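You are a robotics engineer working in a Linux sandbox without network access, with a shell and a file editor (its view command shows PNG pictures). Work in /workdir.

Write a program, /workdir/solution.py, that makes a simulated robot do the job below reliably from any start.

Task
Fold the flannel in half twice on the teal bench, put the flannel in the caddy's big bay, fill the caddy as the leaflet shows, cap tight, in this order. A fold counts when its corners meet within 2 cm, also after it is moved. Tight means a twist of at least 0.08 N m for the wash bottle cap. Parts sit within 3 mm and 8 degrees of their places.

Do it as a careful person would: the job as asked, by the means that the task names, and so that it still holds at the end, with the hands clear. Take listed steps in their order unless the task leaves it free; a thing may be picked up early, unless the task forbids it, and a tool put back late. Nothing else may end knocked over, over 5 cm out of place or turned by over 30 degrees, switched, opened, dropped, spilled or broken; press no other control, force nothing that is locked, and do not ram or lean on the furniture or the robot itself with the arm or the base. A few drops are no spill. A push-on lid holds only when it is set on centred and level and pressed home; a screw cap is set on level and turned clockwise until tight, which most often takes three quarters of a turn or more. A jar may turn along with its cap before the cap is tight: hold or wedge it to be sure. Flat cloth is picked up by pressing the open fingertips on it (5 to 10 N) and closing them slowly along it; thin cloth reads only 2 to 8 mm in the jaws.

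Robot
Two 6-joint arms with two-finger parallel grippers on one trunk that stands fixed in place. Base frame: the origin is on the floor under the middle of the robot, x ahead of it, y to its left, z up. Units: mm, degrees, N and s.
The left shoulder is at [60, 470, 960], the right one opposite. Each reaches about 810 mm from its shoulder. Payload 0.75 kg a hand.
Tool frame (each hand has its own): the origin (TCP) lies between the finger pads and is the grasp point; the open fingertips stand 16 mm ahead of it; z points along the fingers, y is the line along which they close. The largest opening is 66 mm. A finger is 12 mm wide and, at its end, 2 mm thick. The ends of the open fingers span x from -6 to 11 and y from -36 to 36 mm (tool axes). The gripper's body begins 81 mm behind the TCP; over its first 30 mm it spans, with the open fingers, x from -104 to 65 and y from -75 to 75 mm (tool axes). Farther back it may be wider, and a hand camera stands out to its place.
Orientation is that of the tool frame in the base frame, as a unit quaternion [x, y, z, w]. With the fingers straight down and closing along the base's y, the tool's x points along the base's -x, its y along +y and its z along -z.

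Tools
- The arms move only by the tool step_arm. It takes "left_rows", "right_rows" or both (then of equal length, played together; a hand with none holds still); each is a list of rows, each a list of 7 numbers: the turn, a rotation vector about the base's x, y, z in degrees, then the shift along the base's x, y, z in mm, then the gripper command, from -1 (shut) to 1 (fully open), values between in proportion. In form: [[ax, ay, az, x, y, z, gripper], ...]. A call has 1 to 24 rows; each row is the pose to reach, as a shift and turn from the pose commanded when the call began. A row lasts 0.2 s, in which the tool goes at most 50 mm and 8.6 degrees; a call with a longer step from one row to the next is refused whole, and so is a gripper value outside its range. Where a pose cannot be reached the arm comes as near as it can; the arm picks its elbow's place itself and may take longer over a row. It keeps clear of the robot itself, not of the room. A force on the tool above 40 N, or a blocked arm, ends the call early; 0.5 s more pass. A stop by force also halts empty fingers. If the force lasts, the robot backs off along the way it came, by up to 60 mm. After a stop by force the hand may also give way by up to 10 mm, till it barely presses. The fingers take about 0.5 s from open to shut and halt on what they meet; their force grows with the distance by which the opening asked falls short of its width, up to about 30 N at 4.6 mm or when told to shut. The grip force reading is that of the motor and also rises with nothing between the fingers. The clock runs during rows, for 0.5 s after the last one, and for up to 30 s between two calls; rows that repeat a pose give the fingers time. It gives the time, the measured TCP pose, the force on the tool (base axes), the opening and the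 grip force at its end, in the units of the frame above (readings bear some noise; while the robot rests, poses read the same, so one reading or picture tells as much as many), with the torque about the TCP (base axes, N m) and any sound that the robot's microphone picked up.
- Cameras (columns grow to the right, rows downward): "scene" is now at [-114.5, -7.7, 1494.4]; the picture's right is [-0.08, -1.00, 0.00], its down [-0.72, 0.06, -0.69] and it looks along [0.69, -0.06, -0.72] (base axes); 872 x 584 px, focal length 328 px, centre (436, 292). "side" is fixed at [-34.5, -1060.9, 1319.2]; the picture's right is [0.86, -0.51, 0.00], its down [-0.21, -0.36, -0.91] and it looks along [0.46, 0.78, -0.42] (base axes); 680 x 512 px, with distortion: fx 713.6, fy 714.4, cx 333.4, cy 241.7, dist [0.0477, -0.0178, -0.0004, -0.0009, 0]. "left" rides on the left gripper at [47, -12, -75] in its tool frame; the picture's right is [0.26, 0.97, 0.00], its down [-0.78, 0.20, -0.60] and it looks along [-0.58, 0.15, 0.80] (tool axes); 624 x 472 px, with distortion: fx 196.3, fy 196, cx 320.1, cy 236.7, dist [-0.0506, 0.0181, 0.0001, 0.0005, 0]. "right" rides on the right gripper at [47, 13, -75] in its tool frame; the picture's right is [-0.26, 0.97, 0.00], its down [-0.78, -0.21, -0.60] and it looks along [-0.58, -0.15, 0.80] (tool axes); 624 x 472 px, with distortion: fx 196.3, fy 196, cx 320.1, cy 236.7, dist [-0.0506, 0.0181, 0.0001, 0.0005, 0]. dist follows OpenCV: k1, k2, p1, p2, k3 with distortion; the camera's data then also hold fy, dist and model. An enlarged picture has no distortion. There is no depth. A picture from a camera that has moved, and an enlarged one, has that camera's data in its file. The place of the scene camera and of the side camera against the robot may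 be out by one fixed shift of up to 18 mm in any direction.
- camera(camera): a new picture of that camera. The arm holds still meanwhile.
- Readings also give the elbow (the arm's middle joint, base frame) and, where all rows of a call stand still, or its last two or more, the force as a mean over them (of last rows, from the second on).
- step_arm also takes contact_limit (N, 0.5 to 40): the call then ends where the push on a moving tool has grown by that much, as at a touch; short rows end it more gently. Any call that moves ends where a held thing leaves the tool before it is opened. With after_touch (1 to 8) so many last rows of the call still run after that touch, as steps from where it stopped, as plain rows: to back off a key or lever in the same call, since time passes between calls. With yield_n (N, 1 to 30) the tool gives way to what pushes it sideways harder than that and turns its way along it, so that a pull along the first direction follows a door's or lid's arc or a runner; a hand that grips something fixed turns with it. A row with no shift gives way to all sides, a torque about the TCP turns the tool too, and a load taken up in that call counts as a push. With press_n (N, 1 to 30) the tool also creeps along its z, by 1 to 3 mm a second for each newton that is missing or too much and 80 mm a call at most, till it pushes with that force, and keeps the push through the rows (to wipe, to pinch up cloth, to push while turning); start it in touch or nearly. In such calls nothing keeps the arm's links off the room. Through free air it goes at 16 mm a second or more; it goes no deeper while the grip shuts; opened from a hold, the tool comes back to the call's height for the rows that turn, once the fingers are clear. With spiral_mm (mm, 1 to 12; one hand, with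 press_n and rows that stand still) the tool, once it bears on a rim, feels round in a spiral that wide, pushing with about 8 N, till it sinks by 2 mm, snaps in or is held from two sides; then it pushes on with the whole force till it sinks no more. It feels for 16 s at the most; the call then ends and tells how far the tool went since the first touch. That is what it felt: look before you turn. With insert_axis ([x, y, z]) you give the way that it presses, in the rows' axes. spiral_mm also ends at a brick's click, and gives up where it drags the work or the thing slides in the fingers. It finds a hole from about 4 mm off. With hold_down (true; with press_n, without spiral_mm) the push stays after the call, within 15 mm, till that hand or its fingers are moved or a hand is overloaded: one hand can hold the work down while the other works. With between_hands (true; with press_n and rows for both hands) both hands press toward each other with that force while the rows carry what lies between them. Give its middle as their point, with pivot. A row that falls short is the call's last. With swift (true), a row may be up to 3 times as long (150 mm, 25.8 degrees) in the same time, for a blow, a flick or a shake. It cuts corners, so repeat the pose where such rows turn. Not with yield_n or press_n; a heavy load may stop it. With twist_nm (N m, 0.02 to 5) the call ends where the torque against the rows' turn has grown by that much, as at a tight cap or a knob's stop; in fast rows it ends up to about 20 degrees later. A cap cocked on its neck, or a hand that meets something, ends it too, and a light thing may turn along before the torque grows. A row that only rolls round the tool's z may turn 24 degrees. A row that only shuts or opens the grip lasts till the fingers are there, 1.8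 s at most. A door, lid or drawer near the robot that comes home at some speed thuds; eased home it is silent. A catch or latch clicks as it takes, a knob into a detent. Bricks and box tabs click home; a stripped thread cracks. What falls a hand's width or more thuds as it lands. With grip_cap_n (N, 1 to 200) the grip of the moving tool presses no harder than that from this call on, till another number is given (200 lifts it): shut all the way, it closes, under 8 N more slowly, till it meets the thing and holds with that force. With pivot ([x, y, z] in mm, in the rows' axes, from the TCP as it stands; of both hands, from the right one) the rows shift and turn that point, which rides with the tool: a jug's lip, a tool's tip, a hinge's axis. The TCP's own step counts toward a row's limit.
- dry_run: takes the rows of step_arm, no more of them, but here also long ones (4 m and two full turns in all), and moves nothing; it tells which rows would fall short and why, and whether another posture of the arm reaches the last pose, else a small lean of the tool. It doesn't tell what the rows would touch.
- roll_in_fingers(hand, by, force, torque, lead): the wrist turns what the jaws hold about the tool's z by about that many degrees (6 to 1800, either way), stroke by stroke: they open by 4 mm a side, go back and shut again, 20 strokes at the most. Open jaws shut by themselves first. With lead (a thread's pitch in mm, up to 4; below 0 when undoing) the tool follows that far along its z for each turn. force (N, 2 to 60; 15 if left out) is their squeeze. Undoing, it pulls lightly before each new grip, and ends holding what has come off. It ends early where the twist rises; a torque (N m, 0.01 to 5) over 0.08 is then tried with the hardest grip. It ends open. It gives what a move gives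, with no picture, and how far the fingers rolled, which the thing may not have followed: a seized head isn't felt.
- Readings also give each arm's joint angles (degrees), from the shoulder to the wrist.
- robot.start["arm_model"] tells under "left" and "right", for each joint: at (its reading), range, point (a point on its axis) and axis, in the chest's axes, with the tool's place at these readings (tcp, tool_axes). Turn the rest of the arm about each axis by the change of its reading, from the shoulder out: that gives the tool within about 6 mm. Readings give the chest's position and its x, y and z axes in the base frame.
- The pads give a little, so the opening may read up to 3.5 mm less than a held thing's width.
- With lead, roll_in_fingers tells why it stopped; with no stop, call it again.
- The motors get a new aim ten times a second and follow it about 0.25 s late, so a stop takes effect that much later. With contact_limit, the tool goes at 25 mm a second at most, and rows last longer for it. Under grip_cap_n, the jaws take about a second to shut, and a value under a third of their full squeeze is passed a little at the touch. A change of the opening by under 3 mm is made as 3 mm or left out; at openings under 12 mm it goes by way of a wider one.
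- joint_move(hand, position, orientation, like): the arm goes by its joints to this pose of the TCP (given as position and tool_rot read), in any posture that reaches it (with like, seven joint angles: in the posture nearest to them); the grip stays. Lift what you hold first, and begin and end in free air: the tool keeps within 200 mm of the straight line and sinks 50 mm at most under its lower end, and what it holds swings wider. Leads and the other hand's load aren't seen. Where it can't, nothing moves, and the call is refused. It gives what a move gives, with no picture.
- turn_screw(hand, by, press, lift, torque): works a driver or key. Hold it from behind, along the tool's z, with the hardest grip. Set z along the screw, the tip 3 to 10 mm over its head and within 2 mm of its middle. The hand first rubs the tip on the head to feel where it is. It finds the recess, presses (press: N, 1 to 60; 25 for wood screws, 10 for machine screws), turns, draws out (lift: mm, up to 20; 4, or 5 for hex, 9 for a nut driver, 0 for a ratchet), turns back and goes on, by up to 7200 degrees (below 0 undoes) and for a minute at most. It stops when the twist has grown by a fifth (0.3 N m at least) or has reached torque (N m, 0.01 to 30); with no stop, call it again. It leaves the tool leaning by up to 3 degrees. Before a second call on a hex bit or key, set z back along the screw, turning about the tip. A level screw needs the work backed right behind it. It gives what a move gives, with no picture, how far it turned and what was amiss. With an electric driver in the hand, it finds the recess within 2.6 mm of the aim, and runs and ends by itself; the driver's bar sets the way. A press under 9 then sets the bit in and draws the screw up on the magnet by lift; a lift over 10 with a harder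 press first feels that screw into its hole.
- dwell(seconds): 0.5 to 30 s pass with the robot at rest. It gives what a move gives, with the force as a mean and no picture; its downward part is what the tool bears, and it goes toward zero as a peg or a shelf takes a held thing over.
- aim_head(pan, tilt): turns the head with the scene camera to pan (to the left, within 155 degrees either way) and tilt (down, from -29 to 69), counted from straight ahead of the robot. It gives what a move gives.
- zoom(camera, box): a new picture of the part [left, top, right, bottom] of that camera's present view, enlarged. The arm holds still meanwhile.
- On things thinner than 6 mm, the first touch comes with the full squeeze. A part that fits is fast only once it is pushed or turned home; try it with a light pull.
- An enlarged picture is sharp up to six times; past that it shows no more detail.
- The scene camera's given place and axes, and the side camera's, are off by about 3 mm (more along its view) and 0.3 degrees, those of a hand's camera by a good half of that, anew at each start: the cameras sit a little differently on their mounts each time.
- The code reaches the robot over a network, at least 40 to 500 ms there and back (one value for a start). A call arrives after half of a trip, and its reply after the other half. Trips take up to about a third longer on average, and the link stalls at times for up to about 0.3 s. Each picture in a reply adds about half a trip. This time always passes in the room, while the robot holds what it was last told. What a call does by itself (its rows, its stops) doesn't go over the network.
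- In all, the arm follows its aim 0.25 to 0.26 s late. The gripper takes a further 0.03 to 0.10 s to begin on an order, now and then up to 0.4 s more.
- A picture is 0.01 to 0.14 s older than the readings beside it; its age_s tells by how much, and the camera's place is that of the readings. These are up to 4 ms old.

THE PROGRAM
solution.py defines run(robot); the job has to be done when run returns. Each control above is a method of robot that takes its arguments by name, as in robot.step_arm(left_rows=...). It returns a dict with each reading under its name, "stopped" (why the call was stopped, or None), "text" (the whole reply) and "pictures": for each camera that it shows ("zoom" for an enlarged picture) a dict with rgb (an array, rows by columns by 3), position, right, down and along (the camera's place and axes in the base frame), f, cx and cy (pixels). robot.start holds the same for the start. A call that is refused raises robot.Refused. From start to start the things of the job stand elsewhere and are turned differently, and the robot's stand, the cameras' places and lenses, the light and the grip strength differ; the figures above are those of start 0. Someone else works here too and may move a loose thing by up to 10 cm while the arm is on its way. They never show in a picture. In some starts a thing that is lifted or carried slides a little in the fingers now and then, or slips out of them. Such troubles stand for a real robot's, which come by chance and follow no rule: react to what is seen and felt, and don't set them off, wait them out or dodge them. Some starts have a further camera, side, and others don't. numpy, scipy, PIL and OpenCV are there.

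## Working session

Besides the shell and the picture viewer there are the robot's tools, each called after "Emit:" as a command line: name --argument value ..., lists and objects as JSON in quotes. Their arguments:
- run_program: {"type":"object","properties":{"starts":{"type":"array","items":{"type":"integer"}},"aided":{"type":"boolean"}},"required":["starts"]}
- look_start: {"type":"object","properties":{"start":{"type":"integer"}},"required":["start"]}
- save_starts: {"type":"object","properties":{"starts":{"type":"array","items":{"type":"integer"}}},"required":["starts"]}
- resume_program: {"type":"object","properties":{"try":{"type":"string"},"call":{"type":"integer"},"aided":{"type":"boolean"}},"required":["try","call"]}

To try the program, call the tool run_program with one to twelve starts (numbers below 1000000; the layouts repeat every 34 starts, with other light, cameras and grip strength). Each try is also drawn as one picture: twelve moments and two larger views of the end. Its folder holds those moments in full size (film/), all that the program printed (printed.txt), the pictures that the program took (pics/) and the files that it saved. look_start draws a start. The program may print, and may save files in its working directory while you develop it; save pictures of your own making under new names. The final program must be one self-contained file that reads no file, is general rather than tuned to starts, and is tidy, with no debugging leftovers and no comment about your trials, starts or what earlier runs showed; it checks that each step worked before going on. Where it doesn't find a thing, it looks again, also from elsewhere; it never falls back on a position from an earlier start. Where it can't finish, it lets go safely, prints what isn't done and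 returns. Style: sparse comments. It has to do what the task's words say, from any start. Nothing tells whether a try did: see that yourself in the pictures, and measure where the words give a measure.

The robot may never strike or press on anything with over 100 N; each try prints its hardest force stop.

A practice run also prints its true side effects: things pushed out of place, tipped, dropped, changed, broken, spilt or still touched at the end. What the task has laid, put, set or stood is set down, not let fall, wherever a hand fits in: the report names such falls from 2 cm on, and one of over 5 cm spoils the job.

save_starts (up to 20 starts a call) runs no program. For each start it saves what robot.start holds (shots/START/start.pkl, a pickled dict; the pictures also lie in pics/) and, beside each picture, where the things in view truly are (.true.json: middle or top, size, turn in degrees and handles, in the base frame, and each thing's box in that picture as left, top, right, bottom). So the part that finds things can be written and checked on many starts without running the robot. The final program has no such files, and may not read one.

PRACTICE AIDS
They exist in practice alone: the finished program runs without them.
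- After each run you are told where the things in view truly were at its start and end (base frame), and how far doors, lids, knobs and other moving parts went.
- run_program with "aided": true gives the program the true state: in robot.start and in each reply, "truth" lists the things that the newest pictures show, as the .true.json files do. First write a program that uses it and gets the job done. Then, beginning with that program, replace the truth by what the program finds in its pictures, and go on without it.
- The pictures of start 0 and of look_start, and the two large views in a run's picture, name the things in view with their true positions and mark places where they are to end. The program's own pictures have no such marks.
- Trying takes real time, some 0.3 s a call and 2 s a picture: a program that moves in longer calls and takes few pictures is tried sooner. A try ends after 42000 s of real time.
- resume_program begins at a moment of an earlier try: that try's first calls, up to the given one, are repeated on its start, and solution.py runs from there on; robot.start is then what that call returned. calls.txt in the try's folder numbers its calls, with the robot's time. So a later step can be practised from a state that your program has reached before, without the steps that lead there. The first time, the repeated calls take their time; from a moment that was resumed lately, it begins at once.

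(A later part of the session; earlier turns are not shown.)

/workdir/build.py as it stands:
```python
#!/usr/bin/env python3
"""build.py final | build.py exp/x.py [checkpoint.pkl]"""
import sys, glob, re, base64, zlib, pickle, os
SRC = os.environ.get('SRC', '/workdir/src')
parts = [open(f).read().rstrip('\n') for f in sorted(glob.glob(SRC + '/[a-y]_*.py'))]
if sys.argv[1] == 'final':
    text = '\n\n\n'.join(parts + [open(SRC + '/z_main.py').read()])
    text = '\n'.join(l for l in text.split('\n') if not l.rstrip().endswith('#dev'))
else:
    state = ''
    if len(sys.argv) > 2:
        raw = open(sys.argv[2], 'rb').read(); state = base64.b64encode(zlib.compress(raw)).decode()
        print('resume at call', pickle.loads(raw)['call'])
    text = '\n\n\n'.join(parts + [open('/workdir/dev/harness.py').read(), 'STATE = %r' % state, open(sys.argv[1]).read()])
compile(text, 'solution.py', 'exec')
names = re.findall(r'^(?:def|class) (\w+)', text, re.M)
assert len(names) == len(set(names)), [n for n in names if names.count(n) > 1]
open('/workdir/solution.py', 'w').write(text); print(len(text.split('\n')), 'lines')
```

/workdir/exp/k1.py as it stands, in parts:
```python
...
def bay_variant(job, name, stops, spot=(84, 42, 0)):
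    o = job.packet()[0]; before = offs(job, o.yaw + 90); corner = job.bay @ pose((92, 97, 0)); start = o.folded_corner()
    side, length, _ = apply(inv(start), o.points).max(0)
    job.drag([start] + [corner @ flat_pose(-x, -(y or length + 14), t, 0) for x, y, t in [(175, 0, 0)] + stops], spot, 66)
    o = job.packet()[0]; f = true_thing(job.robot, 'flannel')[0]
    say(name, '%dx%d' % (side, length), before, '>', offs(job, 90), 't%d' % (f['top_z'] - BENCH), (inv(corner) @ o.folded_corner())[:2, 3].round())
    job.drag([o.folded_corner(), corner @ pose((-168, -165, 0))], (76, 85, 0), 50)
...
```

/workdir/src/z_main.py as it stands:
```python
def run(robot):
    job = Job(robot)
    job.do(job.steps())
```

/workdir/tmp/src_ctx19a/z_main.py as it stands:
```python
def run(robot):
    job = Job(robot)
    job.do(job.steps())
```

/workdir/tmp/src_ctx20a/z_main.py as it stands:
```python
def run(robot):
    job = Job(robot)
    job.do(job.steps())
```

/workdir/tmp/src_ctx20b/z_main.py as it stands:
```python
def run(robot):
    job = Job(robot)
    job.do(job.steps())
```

```bash
cd /workdir && ls && ls src && wc -l src/*.py && cat exp/k1.py | head -120
```

```text
build.py
dev
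exp
mont.py
pics
runs
shots
show.py
solution.py
src
start0
tmp
tools_m.py
a_geom.py
b_arm.py
c_fit.py
d_shapes.py
e_room.py
f_flannel.py
m_bench.py
p_parts.py
q_fold.py
y_job.py
z_main.py
   242 src/a_geom.py
   330 src/b_arm.py
   224 src/c_fit.py
   196 src/d_shapes.py
    82 src/e_room.py
    74 src/f_flannel.py
   111 src/m_bench.py
   426 src/p_parts.py
   429 src/q_fold.py
    31 src/y_job.py
     3 src/z_main.py
  2148 total
def say(*a):
    note(*a); print(*a)
def offs(job, head, fresh=False):
    if fresh: job.scene(widened(apply(job.caddy, [(10, 100, 0)]), 250))
    f = true_thing(job.robot, 'flannel')[0]; P = np.array(f['own_corners']); Q = (P - P[0]) @ rot(UP * head * DEG)
    z = np.ptp(P[:, 2])
    return ' '.join('%d,%d' % tuple(Q[k, :2].round()) for k in (3, 2, 1)) + (' z%d' % z if z > 6 else '') + ' m%.0f' % np.linalg.norm(P[:, None] - P[None], axis=2).max()
def variant(job, name, legs, row=112):
    """legs: (crease distance or None, yaw or None, finger depth relative to the rule)"""
    o = job.packet()[0]; before = offs(job, o.yaw - 90); L, R = job.hands; wall = job.caddy @ flat_pose(0, 103, 180, 0)
    start = o.folded_corner(180); side = apply(inv(start), o.points)[:, 0].max(); d = min(128, side - 36); x0, y0 = (inv(wall) @ start @ pose((120, 0, 0)))[:2, 3]
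    frame = lambda n, yaw: wall @ flat_pose(x0, y0 if n is None else -n, o.yaw if yaw is None else yaw, 0) @ pose((-120, 0, 0))
    hold = lambda T: level_pose(L, above(apply(T, (84, 38, 0)), 3), heading(T[:3, 1]) + 6, 28)
    def stop(T, w):
        p = apply(inv(wall) @ T, (w + 3, row, 0)); p[1] = min(p[1], -28)
        return tip_pose(R, above(apply(wall, p), 0), lean=25, dip=10)
    job.set_on(L, hold(start), 66); job.set_on(R, stop(start, side + 10), 0, 2)
    go({L: [hold(frame(n, yaw)) for n, yaw, e in legs], R: [stop(frame(n, yaw), d + e) for n, yaw, e in legs]}, speed=30)
    held = offs(job, -90, True)
    R.go(shifted(R.aim, vec(-25, 0, 4)), shifted(R.aim, vec(-40, 0, 50)), speed=50); job.let_be()
    o = job.packet()[0]; say(name, 'side%d' % side, before, '>', held.split()[-1], '>', offs(job, -90))
    job.slide(o, flat_pose(*job.clearing[:2]), {L: vec(30, 45, 0), R: vec(-45, -10, 0)})
def bay_variant(job, name, stops, spot=(84, 42, 0)):
    o = job.packet()[0]; before = offs(job, o.yaw + 90); corner = job.bay @ pose((92, 97, 0)); start = o.folded_corner()
    side, length, _ = apply(inv(start), o.points).max(0)
    job.drag([start] + [corner @ flat_pose(-x, -(y or length + 14), t, 0) for x, y, t in [(175, 0, 0)] + stops], spot, 66)
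    o = job.packet()[0]; f = true_thing(job.robot, 'flannel')[0]
    say(name, '%dx%d' % (side, length), before, '>', offs(job, 90), 't%d' % (f['top_z'] - BENCH), (inv(corner) @ o.folded_corner())[:2, 3].round())
    job.drag([o.folded_corner(), corner @ pose((-168, -165, 0))], (76, 85, 0), 50)
def experiment(self):
    bay_variant(self, 'a', [(130, 0, -2), (156, 0, 0), (152, 123, 2), (140, 123, 0)])
    bay_variant(self, 'b', [(130, 0, -2), (156, 0, 0), (150, 123, 2), (150, 160, 0), (128, 160, -2), (154, 160, 0), (148, 123, 2)])
    bay_variant(self, 'c', [(130, 0, -2), (152, 0, 0), (148, 128, 2)])
```

```bash
cd /workdir && cat src/q_fold.py
```

```text
# ---------------------------------------------------------------- folding

# For so many layers: the jaws' opening when they are set on the cloth, their push, and down to what opening they push.
PINCHES = {1: (38, 6, 0), 2: (50, 18, 21)}
INSETS = {1: (26, 28), 2: (20, 14)}
RAISE = 1
SQUARED = 117  # from the second crease to a wall, when the ends of all layers bear against it


def tip_pose(arm, p, yaw=0.0, width=0.0, lean=10.0, dip=0.0):
    """The hand turned to the other one, jaws along yaw, its nearer fingertip at p (z from the bench).
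    It leans further, and then tips forward, as far as its reach demands."""
    side = np.sign(arm.shoulder[1])
    for total in np.arange(lean, 85):
        over = min(total, max(lean, 35))
        R = rot(np.cross(toward(yaw), UP) * (dip + total - over) * DEG) @ hand_pose(p, yaw - 90 * side, over)[:3, :3]
        T = pose(p + UP * (BENCH + 6 * np.sin(over * DEG)), R) @ pose((-4, side * width / 2, -TIP))
        if arm.stretch(T) < -8:
            break
    return T


def level_pose(arm, p, facing, lean=0.0):
    """The middle between the fingertips at p (z from the bench), leaning toward facing, and more if the reach demands."""
    for lean in np.arange(lean, 60, 0.5):
        T = hand_pose(p + UP * (BENCH + 6 * np.sin(lean * DEG)), facing, lean) @ pose((-4, 0, -TIP))
        if arm.stretch(T) < -10:
            break
    return T


def above(p, height):
    return np.asarray(p) * (1, 1, 0) + height * UP


class Folding(Parts):
    """Folds the flannel with both hands beside the caddy, and brings it into the bay."""

    def flannel(self):
        """With the hands out of the way: the outline of the flannel on the bench."""
        self.park_both()
        low, high = self.caddy[:3, 3] + vec(-240, 60, 0), self.caddy[:3, 3] + vec(260, 700, 0)
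        view = self.scene(box_corners(low, high))
        view.hide(apply(self.caddy, box_corners((-165, -103, 0), (165, 103, RIM))), 2)
        view.hide(apply(self.leaflet, PAGE * (1, 1, 0.94) + 18 * UP), 0)
        points = flannel_points(view, low, high, 2)
        if len(points) < 8000:
            raise Trouble("the flannel was not found")
        outline = Outline(points if len(points) > 70000 else flannel_points(view, low, high, 5))
        note('outline', outline.corners[:, :2].round().tolist(), 2 * outline.half[:2], outline.yaw); cloth_note(self, view, 'flannel', seen=outline.corners)  #dev
        return outline

    # Hands on the cloth

    def poses(self, points, yaw=0.0, share=38.0, **shape):
        """Poses for the hands at these points. Close together they lean apart, the right one by share at least."""
        poses = {arm: tip_pose(arm, p, yaw, **shape) for arm, p in points.items()}
        if len(points) == 2 and norm(points[self.left] - points[self.right]) < 200:
            poses[self.right] = tip_pose(self.right, points[self.right], yaw, lean=share, **shape)
            lean = np.degrees(np.arcsin(poses[self.right][:3, 2] @ toward(yaw + 90)))
            poses[self.left] = tip_pose(self.left, points[self.left], yaw, lean=max(64 - lean, 20), **shape)
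        return poses

    def move(self, stops, speed, yaw=0.0, trim=False, arms=None, **shape):
        poses = [self.poses(points, yaw, **shape) for points in stops]
        go({arm: [P[arm] for P in poses] for arm in arms or stops[0]}, speed=speed, width=shape.get("width"), trim=trim)

    def hover(self, points, yaw=0.0, **shape):
        for arm, T in self.poses(points, yaw, **shape).items():
            self.travel(T, arm=arm, width=shape.get("width", 0))

    def press(self, arms, drop, force, tries=5):
        """Lowers the hands by drop and presses down with about this force, until they are raised again."""
        free = {arm: np.clip(arm.value("wrist_force")[2], 1.5, 6) for arm in arms}
        more = dict.fromkeys(arms, force)
        for lower in [drop] + [0] * (tries - 1):
            for arm in more:
                arm.push += more[arm]
            if lower:
                go({arm: [shifted(arm.aim, -UP * lower)] for arm in more}, speed=30)
            else:
                play({arm: ([arm.holding(arm.goal)], arm.grip) for arm in more})
            short = {arm: force + free[arm] - arm.value("wrist_force")[2] for arm in more}
            note('  press', [(a.side, '%.1f push %.1f f %.1f' % (tip_height(a), a.push, force - short[a]), a.value('wrist_force')[:2]) for a in more])  #dev
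            more = {arm: max(min(short[arm], force), (580 / norm((arm.aim[:3, 3] - arm.shoulder)[:2])) ** 2)
                    for arm in more if short[arm] > force / 5}
            if not more:
                break

    def tow(self, arm, spot, shift):
        """Pulls the flannel along by a spot near its leading edge, under the shut fingertips."""
        T = hand_pose(above(spot, BENCH + 2), heading(shift), 20) @ pose((-4, 0, -TIP))
        self.travel(shifted(T, 40 * UP), arm=arm, width=0)
        arm.go(shifted(T, 10 * UP), speed=80)
        self.press([arm], 10, 8)
        arm.go(shifted(arm.aim, shift), speed=40)
        note('  towed', shift, arm.value('wrist_force'), tip_height(arm))  #dev
        arm.go(shifted(arm.aim, 50 * UP), speed=80)

    def slide(self, outline, end, spots):
        """Drags the flannel to this pose under the shut fingertips, set on these spots of it, without swinging it out."""
        def least(T):
            return apply(T, SQUARE * outline.half).min(0) * vec(1, 1, 0)

        def at(T, height):
            return {arm: above(apply(T, spot), height) for arm, spot in spots.items()}

        change = gap(end, outline.T)
        bound = np.minimum(least(outline.T), least(end))
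        path = [nudged(outline.T, change * s) for s in np.linspace(0, 1, int(norm(change * vec(1, 1, 0, 0, 0, 190)) / 25) + 2)]
        path = [shifted(T, np.maximum(bound - least(T), 0)) for T in path]
        self.hover(at(path[0], 40))
        self.move([at(path[0], 12)], 80)
        self.press(spots, 11, 5)
        self.move([at(T, 1) for T in path[1:]], 70)
        note('  slid', [(a.side, a.value('wrist_force')) for a in spots])  #dev
        self.move([at(path[-1], 50)], 80)

    def gather(self, arms, force, width=0):
        """Shuts the pressing fingers slowly. From this width on they only brush the cloth."""
        for _ in range(4):
            try:
                set_widths(arms, width, int((arms[0].width - width) / 8) + 1)
                break
            except Stopped:
                if max(arm.width for arm in arms) < width + 5:
                    break
                for arm in arms:
                    arm.grip = arm.grip_for(arm.width)
                self.press(arms, 0, force)
        if width:
            cloth_note(self, self.scene(widened(self.left.aim[None, :3, 3], 160)), 'gathered')  #dev
            for arm in arms:
                arm.push = 0.0
            go({arm: [shifted(arm.T, RAISE * UP)] for arm in arms}, speed=30)
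            note('  raised', [round(tip_height(a), 1) for a in arms], [round(a.value('wrist_force')[2]) for a in arms])  #dev
        for _ in range(2):
            with suppress(Stopped):
                return set_widths(arms, 0, int(arms[0].width / 8) + 1)

    # The folds

    def pinch_middle(self, outline, layers):
        """Pinches up a ridge across the flannel's middle, with all its layers. Returns the two points that are held,
        or None if the flannel is no longer where the outline has it."""
        yaw, ahead, missing = outline.yaw, toward(outline.yaw), self.hands
        local = apply(inv(outline.T), outline.points)
        across = local[np.abs(local[:, 0]) < 22, 1]
        width, force, ridge = PINCHES[layers]
        spots = [(0, y, 1.5 * layers) for y in (across.max() - INSETS[layers][0], across.min() + INSETS[layers][1])]
        points = dict(zip(self.hands, apply(outline.T, spots)))

        def at(height):
            return {arm: above(p - ahead * width / 2, height) for arm, p in points.items()}

        def holds(arm):
            view = arm.look(widened(points[arm][None], 60))
            lines = [line_near(view, points[arm] + way * 42 * ahead, ahead, 12) for way in (-1, 1)]
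            keep_view(view, what='ridge', seen=[p for p in lines if p is not None]); note('  ridge', arm.side, arm.width, [p if p is None else round(float((p - points[arm]) @ ahead), 1) for p in lines])  #dev
            return 1.1 < arm.width < 12

        self.hover(at(35), yaw, width=width)
        for attempt in range(4):
            self.move([at(20)], 50, yaw, True, missing, width=width)
            for arm in missing:
                view = arm.look(widened(points[arm][None], 40))
                seen = line_near(view, points[arm], ahead, 18)
                note('  line', arm.side, seen if seen is None else (seen - points[arm]) @ ahead); keep_view(view, what='line', seen=seen)  #dev
                if seen is None and not attempt:
                    return None
                points[arm] = points[arm] if seen is None else seen
            self.move([at(10)], 40, yaw, True, missing, width=width)
            self.press(missing, 9, force + attempt)
            note('  tips', [(a.side, apply(a.T, (4, 0, TIP)) - points[a]) for a in missing])  #dev
            self.gather(missing, force, ridge)
            cloth_note(self, self.scene(widened(outline.corners, 40)), 'pinched')  #dev
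            missing = [arm for arm in missing if not holds(arm)]
            if not missing:
                return points
            set_widths(missing, width, 2)
        raise Trouble("the flannel could not be pinched up")

    def fold(self, outline, layers):
        """Lifts the flannel by its middle line till both halves hang, and lays it down away from the robot."""
        points = self.pinch_middle(outline, layers)
        if not points:
            return
        apart = norm(points[self.left] - points[self.right])
        x, y = self.place[0], self.place[1] + 32
        x = min(x + 80, self.right.shoulder[0] + np.sqrt(700 ** 2 - (y - self.right.shoulder[1]) ** 2))

        def at(back, height):
            return {self.left: vec(x - back, y + apart, height), self.right: vec(x - back, y, height)}

        self.move([{arm: above(p, height) for arm, p in points.items()} for height in (60, 160)], 80, outline.yaw)
        cloth_note(self, self.scene(widened(outline.corners, 40)), 'lifted')  #dev
        self.move([at(168, 155)], 80)
        checkpoint(self, 'hung%d' % layers)  #dev
        self.move([at(153, 138), at(103, 108), at(55, 64), at(14, 18), at(0, 3 + 3 * layers)], 80)
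        set_widths(self.hands, 28, 2)
        self.move([at(-6, 35), at(0, 70)], 60, width=28)
        checkpoint(self, 'fold%d' % layers)  #dev

    @property
    def place(self):
        """Where the middle of the flannel's right edge is to lie for a fold: beside the caddy, as near as the bench allows."""
        return vec(max(self.caddy[0, 3] - 55, 380), self.caddy[1, 3] + 125, 0)

    def right_reach(self, p):
        return norm((p - self.right.shoulder)[:2])

    def next_move(self, outline, layers):
        """Folds the flannel if it lies right for that, or else draws it there. Halved, it has to lie lengthwise."""
        half, crosswise = HALF / layers, layers > 1 and outline.half[0] < outline.half[1]
        end = flat_pose(self.place[0], self.place[1] + half, -92 * crosswise)
        back = np.clip(305 - min(end[0, 3], outline.T[0, 3] + 99 * crosswise), -110, 0)
        spots = [(back, 120, 0), (back, -125, 0)] if layers == 1 else [(115, 20, 0), (back, -10, 0)]
        spots = dict(zip(self.hands, apply(flat_pose(0, 0, 90 * crosswise, 0), spots)))
        room = outline.corners[1:3, 1].min() - self.place[1] + 5
        pinch = apply(outline.T, (0, -half, 0))
        if self.right_reach(apply(outline.T, spots[self.right])) > 705 and room > 15:
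            self.tow(self.left, apply(outline.T, (np.clip(6 * outline.yaw, -50, 90), 22 - outline.half[1], 0)), toward(-90) * room)
        elif crosswise or abs(outline.yaw) > 10 or pinch[0] < 345 or self.right_reach(pinch) > max(self.right_reach(self.place) + 12, 640):
            self.slide(outline, end, spots)
        else:
            checkpoint(self, 'placed%d' % layers)  #dev
            self.fold(outline, layers)

    def fold_twice(self):
        """Looks at the flannel before each move, and goes by the size that it has."""
        for _ in range(14):
            outline = self.flannel()
            try:
                if outline.measures(HALF, HALF, 36):
                    return self.square_up()
                if outline.measures(2 * HALF, 2 * HALF + 8, 30):
                    outline.complete()
                    self.next_move(outline, 1)
                elif outline.measures(HALF, 2 * HALF, 32):
                    self.next_move(outline, 2)
                else:
                    raise Trouble("the flannel does not lie flat and square")
            except Stopped:
                self.let_be()
        raise Trouble("the flannel could not be folded")

    # The folded packet

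    @property
    def bay(self):
        return self.caddy @ pose(above(BAY, 0))

    @property
    def clearing(self):
        """Where the packet lies beside the caddy while it is turned."""
        return vec(max(self.caddy[0, 3] - 60, 400), self.caddy[1, 3] + 209, 0)

    def packet(self):
        """With the hands out of the way: the outline of the folded flannel, in the bay or beside it,
        and by how many quarter turns its loose corners, where the red hems meet, come to lie at the far left."""
        self.park_both()
        low, high = self.bay[:3, 3] + vec(-300, -115, 0), self.bay[:3, 3] + vec(135, 450, 0)
        view = self.scene(box_corners(low, high))
        points = flannel_points(view, low, high, 12, 0.65)
        if len(points) < 8000:
            raise Trouble("the flannel was not found")
        outline, red = Outline(points), view.pick(redness(view), view.project(points + 12 * UP))
        view.hide(np.r_[points[::40], points[::40] + 30 * UP], 8)
        self.follow_caddy(view)
        hems = outline.reddest_sides(red)
        note('packet', apply(inv(self.bay), outline.corners)[:, :2].round().tolist(), 2 * outline.half[:2], outline.yaw, heading(hems)); cloth_note(self, view, 'packet', seen=outline.corners)  #dev
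        return outline, round((45 - heading(hems)) / 90) % 4

    def line_up(self, outline, quarters, end, within):
        """Gives the packet one of the quarter turns that it needs, or else slides it to end. False if it lies there."""
        if quarters % 4:
            self.slide(outline, flat_pose(*self.clearing[:2], 103), {self.left: vec(58, 38, 0), self.right: vec(-50, -14, 0)})
        elif (np.abs(gap(outline.T, end)[[0, 1, 5]]) > within * vec(1, 1, DEG)).any():
            self.slide(outline, end, {self.left: vec(30, 50, 0), self.right: vec(-45, -45, 0)})
        else:
            return False
        return True

    def set_on(self, arm, T, width, force=6):
        """Sets the fingertips down from above, and presses."""
        self.travel(shifted(T, 50 * UP), arm=arm, width=width)
        arm.go(shifted(T, 17 * UP), speed=80, trim=True)
        self.press([arm], 17, force, force - 1)

    def knock_up(self, outline, wall):
        """The left hand holds the packet by its second crease. In turns, the right fingertips push its open side in,
        and both take it along till the ends of all layers stand against the wall."""
        left, right = self.hands
        start = outline.folded_corner(180)
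        side = apply(inv(start), outline.points)[:, 0].max()
        narrow, along = min(124, side - 40), apply(inv(wall) @ start, (120, 0, 0))[0]
        near, away = (wall @ flat_pose(along, -length, 4, 0) @ pose((-120, 0, 0)) for length in (SQUARED, SQUARED + 42))
        stops = [(start, narrow), (start, narrow + 10), (near, narrow + 8), (away, narrow + 8)]
        stops += [(away, narrow - 2), (away, narrow + 8), (near, narrow + 6)]

        def hold(T):
            return level_pose(left, above(apply(T, (84, 38, 0)), 3), heading(T[:3, 1]) + 6, 28)

        def finger(T, width, height=0):
            p = np.minimum(apply(inv(wall) @ T, (width + 3, 112, 0)), (np.inf, -28, 0))
            return tip_pose(right, above(apply(wall, p), height), lean=25, dip=10)

        note('  knock', side, *(inv(wall) @ start)[:2, 3])  #dev
        self.set_on(left, hold(start), 66)
        self.set_on(right, finger(start, side + 10), 0, 2)
        go({left: [hold(T) for T, _ in stops], right: [finger(*stop) for stop in stops]}, speed=30)
        cloth_note(self, self.scene(widened(outline.corners, 90)), 'sided')  #dev
        right.go(finger(near, narrow + 32, 4), finger(near, narrow + 46, 50), speed=50)

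    def square_up(self):
        """Brings the packet's corners together on the bench, against the caddy's wall."""
        knocks = 0
        for _ in range(9):
            outline, quarters = self.packet()
            wall = self.caddy @ flat_pose(0, 103, 180, 0)
            if knocks and (inv(wall) @ outline.folded_corner(180))[1, 3] > -SQUARED - 25 - 5 * knocks:
                note('squared', (inv(wall) @ outline.folded_corner(180))[1, 3]); checkpoint(self, 'squared')  #dev
                return
            with suppress(Stopped):
                if not self.line_up(outline, quarters - 2, flat_pose(*self.clearing[:2]), (25, 40, 15)):
                    checkpoint(self, 'turned')  #dev
                    self.knock_up(outline, wall)
                    knocks += 1
            self.let_be()
        raise Trouble("the flannel's corners could not be brought together")

    # Into the bay

    def beside_bay(self):
        """Where the packet waits to cross the wall: nearer to the robot if the reach demands it."""
        for x in range(-4, -45, -4):
            if max(norm((apply(self.bay, (x + dx, y, 0)) - arm.shoulder)[:2])
                   for arm, dx, y in ((self.left, 40, 130), (self.right, 0, 155))) < 715:
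                break
        return self.bay @ pose((x, 218, 0))

    def cross_wall(self, outline, bite):
        """The left hand presses the corners together and pushes, while the right one lifts the crease over the wall.
        Then the right one strokes back the top layer, which has run ahead, presses on all layers and draws them in."""
        left, right = self.hands
        ahead, inward = toward(outline.yaw), toward(outline.yaw + 90)
        pin, crease = outline.corners[3] - 36 * ahead - 26 * inward, outline.corners[1:3].mean(0) + bite * inward
        way = self.bay[:3, 1] * (131 - apply(inv(self.bay), pin)[1])
        pin = pin - ahead * np.clip(1.4 * (norm((pin + way - left.shoulder)[:2]) - 718), 0, 40)
        facings = {left: left.bearing(pin + way) - 10, right: right.bearing(crease) + 10}

        def at(arm, p, height):
            return level_pose(arm, above(p, height), facings[arm], 38 if arm is left else 30)

        self.travel(at(left, pin, 50), arm=left, width=30)
        self.travel(at(right, crease, 50), arm=right, width=42)
        go({left: [at(left, pin, 16)], right: [at(right, crease, 15)]}, speed=60, trim=True)
        self.press(self.hands, 13, 6, 3)
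        self.gather([right], 6)
        right.go(at(right, crease + 8 * inward, 30), at(right, crease + 20 * inward, 52), speed=50)
        note('  crease', right.width)  #dev
        if right.width < 1.2:
            return
        go({left: [at(left, pin + way * s, 3) for s in (0.55, 1)],
            right: [at(right, crease + way * s + slack * inward, height) for s, slack, height in ((0.55, 20, 52), (1, 12, 30))]}, speed=50)
        right.set_width(42, 3)
        start = apply(self.bay, (apply(inv(self.bay), crease)[0] + 12, 79, 0))
        landing = [level_pose(right, above(start - back * self.bay[:3, 1], height), 78, 37) for back, height in ((27, 45), (27, 34), (0, 14))]
        right.go(shifted(right.aim, 22 * UP), speed=60)
        go({left: [at(left, pin + way + 17 * inward, 3)], right: landing[:1]}, speed=50)
        checkpoint(self, 'draped')  #dev
        right.go(landing[1], speed=50, trim=True)
        right.go(landing[2], speed=30)
        self.press([right], 3, 6, 3)
        cloth_note(self, self.scene(widened(outline.corners, 90)), 'pressed')  #dev
        left.go(shifted(left.aim, 50 * UP), speed=60)
        way = apply(self.bay, (12, -50, 0)) - start
        right.go(*(level_pose(right, above(start + way * s, 11), 78, 37 * (1 - s)) for s in np.linspace(0.2, 1, 5)), speed=50)
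        right.go(shifted(right.aim, 45 * UP), speed=60)

    def drag(self, poses, spot, width):
        """Drags the packet over the bay's floor through these poses, under the open right fingertips set on this spot of it."""
        arm = self.right
        first, *way = (level_pose(arm, above(apply(T, spot), BAY[2] + 3), heading(T[:3, 1]) - 12) for T in poses)
        self.set_on(arm, first, width)
        arm.go(*way, speed=40)
        cloth_note(self, self.scene(widened(arm.aim[None, :3, 3], 140)), 'dragged')  #dev
        arm.go(shifted(arm.aim, 50 * UP), speed=60)

    def into_corner(self, outline, corner):
        """Squares the packet in the bay's corner: first its open side, then its ends."""
        start = outline.folded_corner()
        length = apply(inv(start), outline.points)[:, 1].max()
        stops = ((175, length + 14, 0), (136, length + 14, -2), (143, SQUARED + 4, 2))
        note('  knock', length, *(inv(corner) @ start)[:2, 3])  #dev
        self.drag([start] + [corner @ flat_pose(-x, -y, turn, 0) for x, y, turn in stops], (84, 42, 0), 66)

    def stow(self):
        """Turns the packet's second crease toward the caddy, brings the packet over the wall and squares it in the bay."""
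        crossings = knocks = 0
        for _ in range(16):
            outline, quarters = self.packet()
            corner, local = self.bay @ pose((92, 97, 0)), apply(inv(self.bay), outline.points)
            middle, (low, fifth, high) = local.mean(0), np.percentile(local, (1, 20, 99), axis=0)
            inside = -97 < low[0] < -35 and -99 < low[1] and high[1] < 101
            if inside and knocks and ((inv(corner) @ outline.folded_corner())[:2, 3] > -vec(146, SQUARED + 15) - 7 * knocks).all():
                note('stowed', (inv(corner) @ outline.folded_corner())[:2, 3], low, high); checkpoint(self, 'stowed')  #dev
                return
            with suppress(Stopped):
                if inside:
                    checkpoint(self, 'inside')  #dev
                    self.into_corner(outline, corner)
                    knocks += 1
                elif fifth[1] < 45:
                    self.drag([self.bay @ pose(middle), self.bay], np.minimum(middle, (90, 40, 0)) - middle, 30)
                elif not self.line_up(outline, quarters, self.beside_bay(), (15, 10, 8)):
                    checkpoint(self, 'beside')  #dev
                    crossings += 1
                    self.cross_wall(outline, 8 + 4 * crossings)
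            self.let_be()
        raise Trouble("the flannel could not be brought into the bay")

    def let_be(self):
        """Opens the hands that pinch the flannel, close over it, and raises them."""
        for arm in self.hands:
            if arm.width < 20 and arm.aim[2, 3] < BENCH + 130:
                arm.go(shifted(arm.aim, UP * min(BENCH + 42 - arm.aim[2, 3], 0)), speed=50)
                arm.set_width(46, 2)
            self.rise(arm, 80)
```

Emit:
resume_program --try "156_start5" --call 230 --aided true

```text
start 5: the program ran to its end; ended at 591 s after 59 calls; force stops 0; side effects: none; picture: runs/159_start5/film.png
truly, at the start (base frame, mm): flannel middle [511.0, 173.0, 741.0], its own corners [[325.0, 294.0, 741.0], [388.0, -1.0, 741.0], [686.0, 56.0, 741.0], [624.0, 352.0, 743.0]], 100% lying open; teal bench top [670.0, -20.0, 740.0], turned -90.0 degrees; caddy's big bay top [601.0, -170.0, 748.0], turned -90.0 degrees; velvet record brush middle [376.0, -417.0, 758.0], turned 109.0 degrees; record wash bottle middle [774.0, -379.0, 780.0], turned -127.0 degrees; record weight middle [617.0, -405.0, 758.0], turned -59.0 degrees; spindle adapter middle [705.0, -390.0, 749.0], turned -115.0 degrees; spindle adapter middle [484.0, -492.0, 749.0], turned -58.0 degrees; stylus brush middle [503.0, -429.0, 760.0], turned -48.0 degrees; wash bottle cap middle [541.0, -359.0, 749.0], turned -131.0 degrees; record care caddy middle [535.0, -170.0, 761.0], turned -90.0 degrees
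truly, at the end (base frame, mm): flannel middle [590.0, -157.0, 752.0], its own corners [[666.0, -108.0, 749.0], [659.0, -81.0, 750.0], [659.0, -83.0, 749.0], [660.0, -90.0, 749.0]], 28% lying open; teal bench top [670.0, -20.0, 740.0], turned -90.0 degrees; caddy's big bay top [601.0, -170.0, 748.0], turned -90.0 degrees; velvet record brush middle [376.0, -417.0, 758.0], turned 109.0 degrees; record wash bottle middle [774.0, -379.0, 780.0], turned -127.0 degrees; record weight middle [617.0, -405.0, 758.0], turned -59.0 degrees; spindle adapter middle [705.0, -390.0, 749.0], turned -115.0 degrees; spindle adapter middle [484.0, -492.0, 749.0], turned -58.0 degrees; stylus brush middle [503.0, -429.0, 760.0], turned -48.0 degrees; wash bottle cap middle [541.0, -359.0, 749.0], turned -131.0 degrees; record care caddy middle [535.0, -170.0, 761.0], turned -90.0 degrees; brush stand middle [645.0, -335.0, 749.0], turned -180.0 degrees; leaflet middle [878.0, -114.0, 873.0], turned -89.0 degrees
a 156x145 18,15 28,23 29,22 m36 > 4,7 5,10 7,10 m12 t33 [-139. -125.]
b 142x146 19,8 28,10 28,10 m30 > 10,5 11,7 13,8 m15 t36 [-142. -138.]
c 141x146 18,6 25,7 27,8 m28 > 10,6 11,7 13,7 m15 t33 [-141. -142.]
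```

```bash
cd /workdir && ./build.py exp/k1.py runs/156_start2/ck_inside.pkl
```

```text
resume at call 234
2299 lines
```

Emit:
resume_program --try "156_start2" --call 234 --aided true

```text
start 2: the program ran to its end; ended at 613 s after 57 calls; force stops 0; side effects: none; picture: runs/160_start2/film.png
truly, at the start (base frame, mm): flannel middle [479.0, 171.0, 741.0], its own corners [[301.0, 303.0, 741.0], [347.0, 6.0, 741.0], [647.0, 44.0, 741.0], [602.0, 343.0, 743.0]], 100% lying open; teal bench top [570.0, 30.0, 740.0], turned -90.0 degrees; caddy's big bay top [501.0, -120.0, 748.0], turned -90.0 degrees; velvet record brush middle [469.0, -365.0, 758.0], turned 143.0 degrees; record wash bottle middle [564.0, -380.0, 780.0], turned 85.0 degrees; record weight middle [645.0, -340.0, 758.0], turned 82.0 degrees; spindle adapter middle [305.0, -300.0, 749.0], turned -61.0 degrees; spindle adapter middle [351.0, -424.0, 749.0], turned -62.0 degrees; stylus brush middle [466.0, -280.0, 760.0], turned -121.0 degrees; wash bottle cap middle [417.0, -254.0, 749.0], turned 8.0 degrees; record care caddy middle [435.0, -120.0, 761.0], turned -90.0 degrees; brush stand middle [545.0, -285.0, 749.0], turned 180.0 degrees
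truly, at the end (base frame, mm): flannel middle [501.0, -123.0, 752.0], its own corners [[577.0, -52.0, 749.0], [570.0, -56.0, 752.0], [552.0, -41.0, 750.0], [564.0, -41.0, 749.0]], 27% lying open; teal bench top [570.0, 30.0, 740.0], turned -90.0 degrees; caddy's big bay top [502.0, -128.0, 748.0], turned -91.0 degrees; velvet record brush middle [469.0, -365.0, 758.0], turned 143.0 degrees; record wash bottle middle [564.0, -380.0, 780.0], turned 85.0 degrees; record weight middle [645.0, -340.0, 758.0], turned 82.0 degrees; spindle adapter middle [305.0, -300.0, 749.0], turned -61.0 degrees; spindle adapter middle [351.0, -424.0, 749.0], turned -62.0 degrees; stylus brush middle [466.0, -280.0, 760.0], turned -121.0 degrees; wash bottle cap middle [417.0, -254.0, 749.0], turned 8.0 degrees; record care caddy middle [435.0, -126.0, 761.0], turned -91.0 degrees; brush stand middle [545.0, -285.0, 749.0], turned 180.0 degrees; leaflet middle [773.0, -18.0, 873.0], turned -88.0 degrees
a 151x153 5,17 4,30 -7,22 z22 m38 > 1,13 1,26 0,15 z17 m26 t36 [-157. -138.]
b 147x156 14,14 14,28 0,15 z7 m31 > 1,10 1,23 -7,9 z14 m23 t32 [-160. -139.]
c 150x155 8,12 8,26 -6,10 m27 > 1,10 1,24 -2,7 z16 m24 t30 [-157. -139.]
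```

```bash
cd /workdir/dev && cat kv3.py && ls ../runs/160_start2/pics | head -40 && python3 kv3.py 3 520 160_2 2>&1 | tail -3
```

```text
# kv3.py cols width RUN_start [skip regex]: all kept views, except those whose name matches
from lib import *
import re
cols,w=int(sys.argv[1]),int(sys.argv[2]); ims=[];names=[]
r,s=sys.argv[3].split('_'); skip=sys.argv[4] if len(sys.argv)>4 else 'packet'
for v,k in kept_views(int(r),int(s),None):
    if re.search(skip,str(k.get('what'))): continue
    im=bgr(v.rgb); ims.append(cv2.resize(im,(w,int(w*.68)),interpolation=cv2.INTER_AREA)); names.append(k['file'][-7:-4]+' '+str(k.get('what')))
save(montage(ims,cols,names,1.0)); print(len(ims))
277_zoom.json
277_zoom.png
278_zoom.json
278_zoom.png
284_zoom.json
284_zoom.png
289_zoom.json
289_zoom.png
295_zoom.json
295_zoom.png
299_zoom.json
299_zoom.png
307_zoom.json
307_zoom.png
311_zoom.json
311_zoom.png
317_zoom.json
317_zoom.png
322_zoom.json
322_zoom.png
327_zoom.json
327_zoom.png
331_zoom.json
331_zoom.png
337_zoom.json
337_zoom.png
6
```

```bash
cd /workdir/dev && python3 kv3.py 3 520 160_2 zzz 2>&1 | tail -3
```

```text
12
```

View /workdir/tmp/a.png

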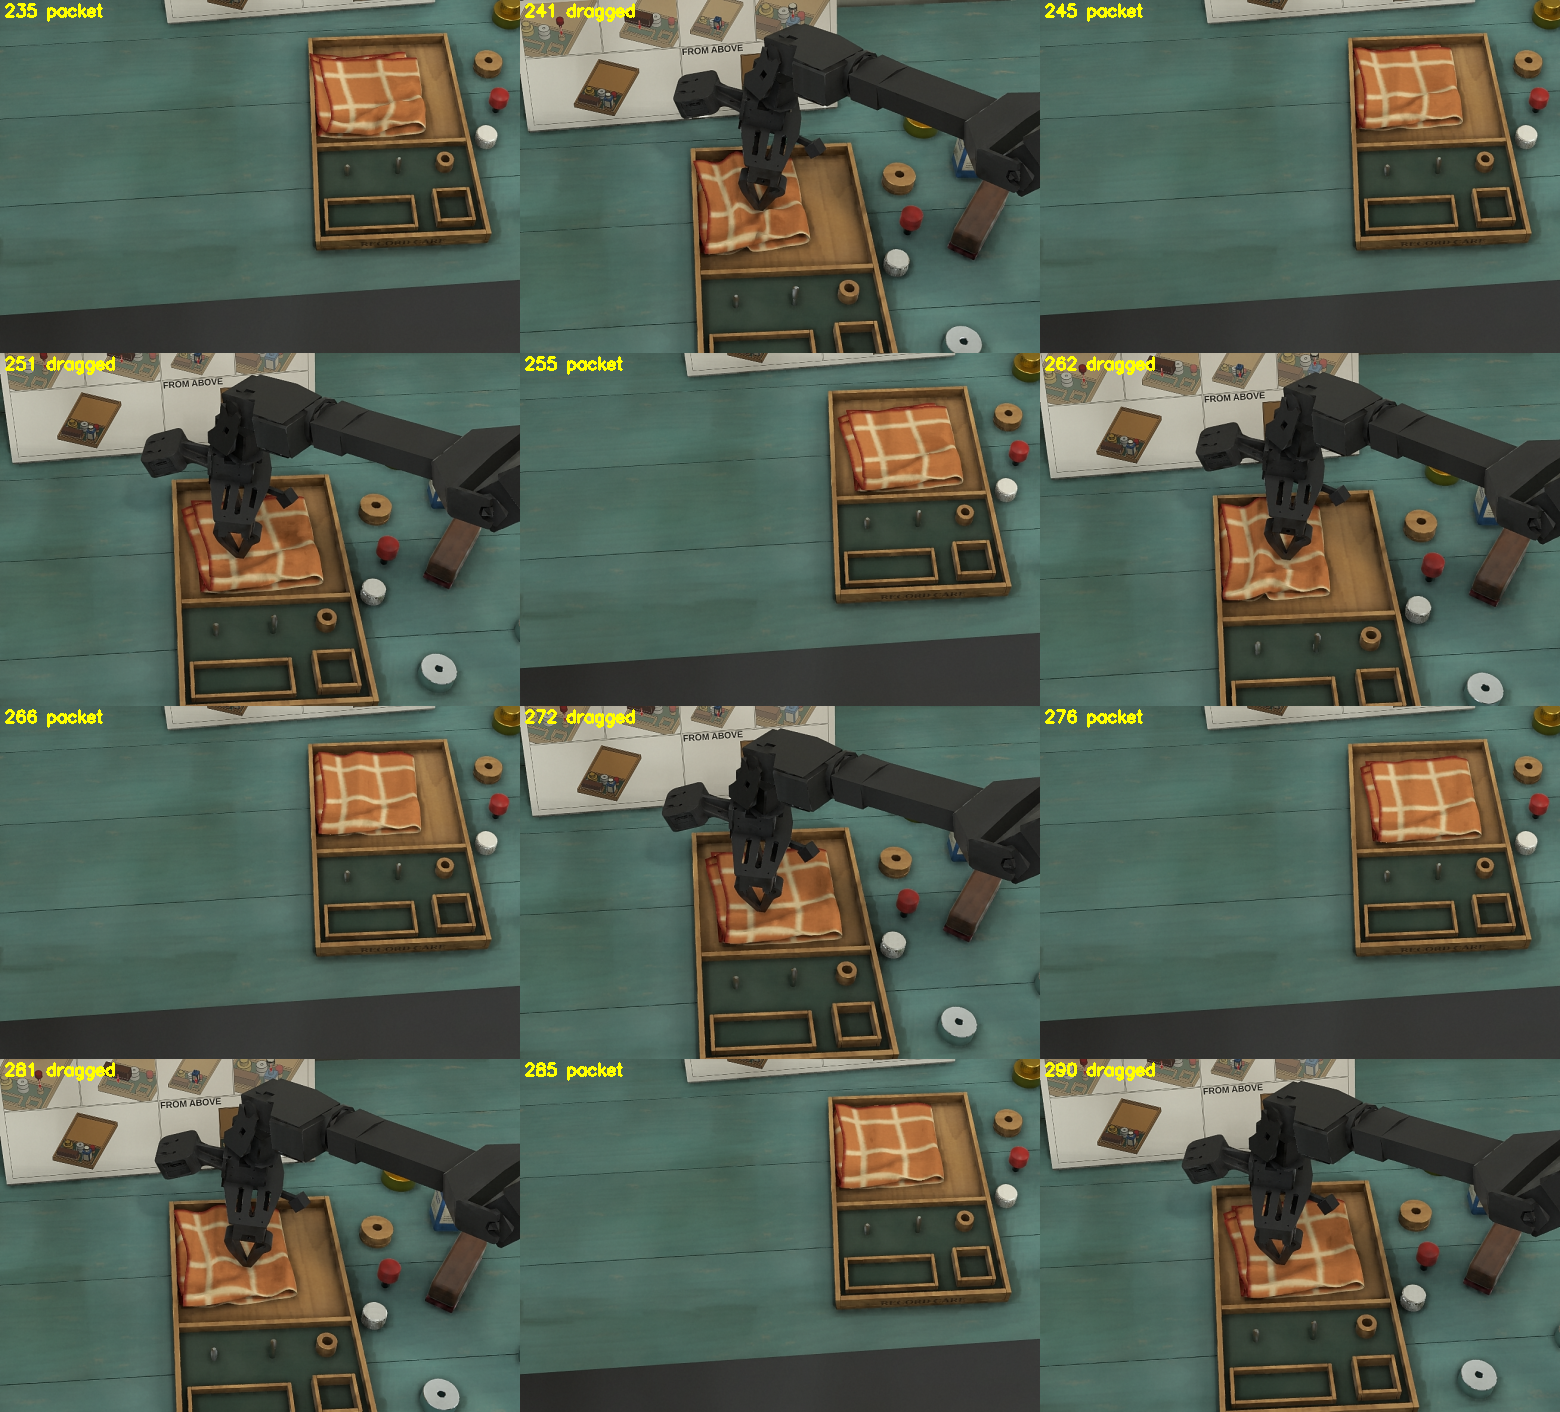

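```bash
cd /workdir && ls exp | tr '\n' ' ' && cat > /tmp/v.py <<'E'
def experiment(self):
    bay_variant(self, 'd', [(116, 0, -2), (148, 0, 0), (144, 121, 2)])
    bay_variant(self, 'e', [(116, 0, -2), (136, 0, 0), (136, 121, 2)], (76, 60, 0))
    bay_variant(self, 'f', [(165, 140, 0), (128, 115, 0)])
E
cat exp/h3_base.py exp/h4_base.py /tmp/v.py > exp/k1.py && ./build.py exp/k1.py runs/156_start2/ck_inside.pkl
```

```text
all.py c1.py c10.py c2.py c3.py c4.py c5.py c6.py c7.py c8.py c9.py cal.py common.py e1.py e2.py e3.py f1.py f2.py f3.py f4.py f5.py f6.py f7.py f8.py f9.py g1.py g2.py h1.py h2_base.py h3_base.py h4_base.py h_base.py k1.py k2_base.py k3_base.py k4_base.py k5_base.py k_base.py m1.py m2.py m3.py m4.py m5.py m6.py m6_base.py m7.py m7_base.py n1.py n2.py n2_base.py n3.py n4.py n4_base.py n5.py n6.py n7.py n7_base.py n_base.py p1.py p2.py p3.py parts.py q1.py q2.py q3.py q4.py q5.py q6.py q7.py r1.py r2.py r3.py r4.py r5.py r6.py s1.py st.py t1.py t2.py t3.py v1.py v2.py v3.py v4.py w1.py w2.py w3.py x1.py x2.py x3.py x4.py y1.py y2.py y3.py y4.py resume at call 234
2299 lines
```

Emit:
resume_program --try "156_start2" --call 234 --aided true

```text
start 2: the program ran to its end; ended at 608 s after 56 calls; force stops 0; side effects: none; picture: runs/161_start2/film.png
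truly, at the start (base frame, mm): flannel middle [479.0, 171.0, 741.0], its own corners [[301.0, 303.0, 741.0], [347.0, 6.0, 741.0], [647.0, 44.0, 741.0], [602.0, 343.0, 743.0]], 100% lying open; teal bench top [570.0, 30.0, 740.0], turned -90.0 degrees; caddy's big bay top [501.0, -120.0, 748.0], turned -90.0 degrees; velvet record brush middle [469.0, -365.0, 758.0], turned 143.0 degrees; record wash bottle middle [564.0, -380.0, 780.0], turned 85.0 degrees; record weight middle [645.0, -340.0, 758.0], turned 82.0 degrees; spindle adapter middle [305.0, -300.0, 749.0], turned -61.0 degrees; spindle adapter middle [351.0, -424.0, 749.0], turned -62.0 degrees; stylus brush middle [466.0, -280.0, 760.0], turned -121.0 degrees; wash bottle cap middle [417.0, -254.0, 749.0], turned 8.0 degrees; record care caddy middle [435.0, -120.0, 761.0], turned -90.0 degrees; brush stand middle [545.0, -285.0, 749.0], turned 180.0 degrees
truly, at the end (base frame, mm): flannel middle [506.0, -136.0, 753.0], its own corners [[577.0, -69.0, 749.0], [574.0, -67.0, 750.0], [556.0, -56.0, 750.0], [568.0, -56.0, 749.0]], 26% lying open; teal bench top [570.0, 30.0, 740.0], turned -90.0 degrees; caddy's big bay top [507.0, -128.0, 748.0], turned -91.0 degrees; velvet record brush middle [469.0, -365.0, 758.0], turned 143.0 degrees; record wash bottle middle [564.0, -380.0, 780.0], turned 85.0 degrees; record weight middle [645.0, -340.0, 758.0], turned 82.0 degrees; spindle adapter middle [305.0, -300.0, 749.0], turned -61.0 degrees; spindle adapter middle [351.0, -424.0, 749.0], turned -62.0 degrees; stylus brush middle [466.0, -280.0, 760.0], turned -121.0 degrees; wash bottle cap middle [417.0, -254.0, 749.0], turned 8.0 degrees; record care caddy middle [441.0, -126.0, 761.0], turned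 -91.0 degrees; brush stand middle [545.0, -285.0, 749.0], turned 180.0 degrees; leaflet middle [773.0, -18.0, 873.0], turned -88.0 degrees
d 151x153 5,17 4,30 -7,22 z22 m38 > 1,14 2,27 1,12 z17 m27 t32 [-157. -137.]
e 150x156 13,16 13,30 -1,11 m33 > 2,6 2,17 2,-1 z16 m23 t30 [-142. -147.]
f 147x156 11,6 13,18 -1,-1 m24 > 1,8 1,19 1,2 z12 m21 t40 [-143. -122.]
```

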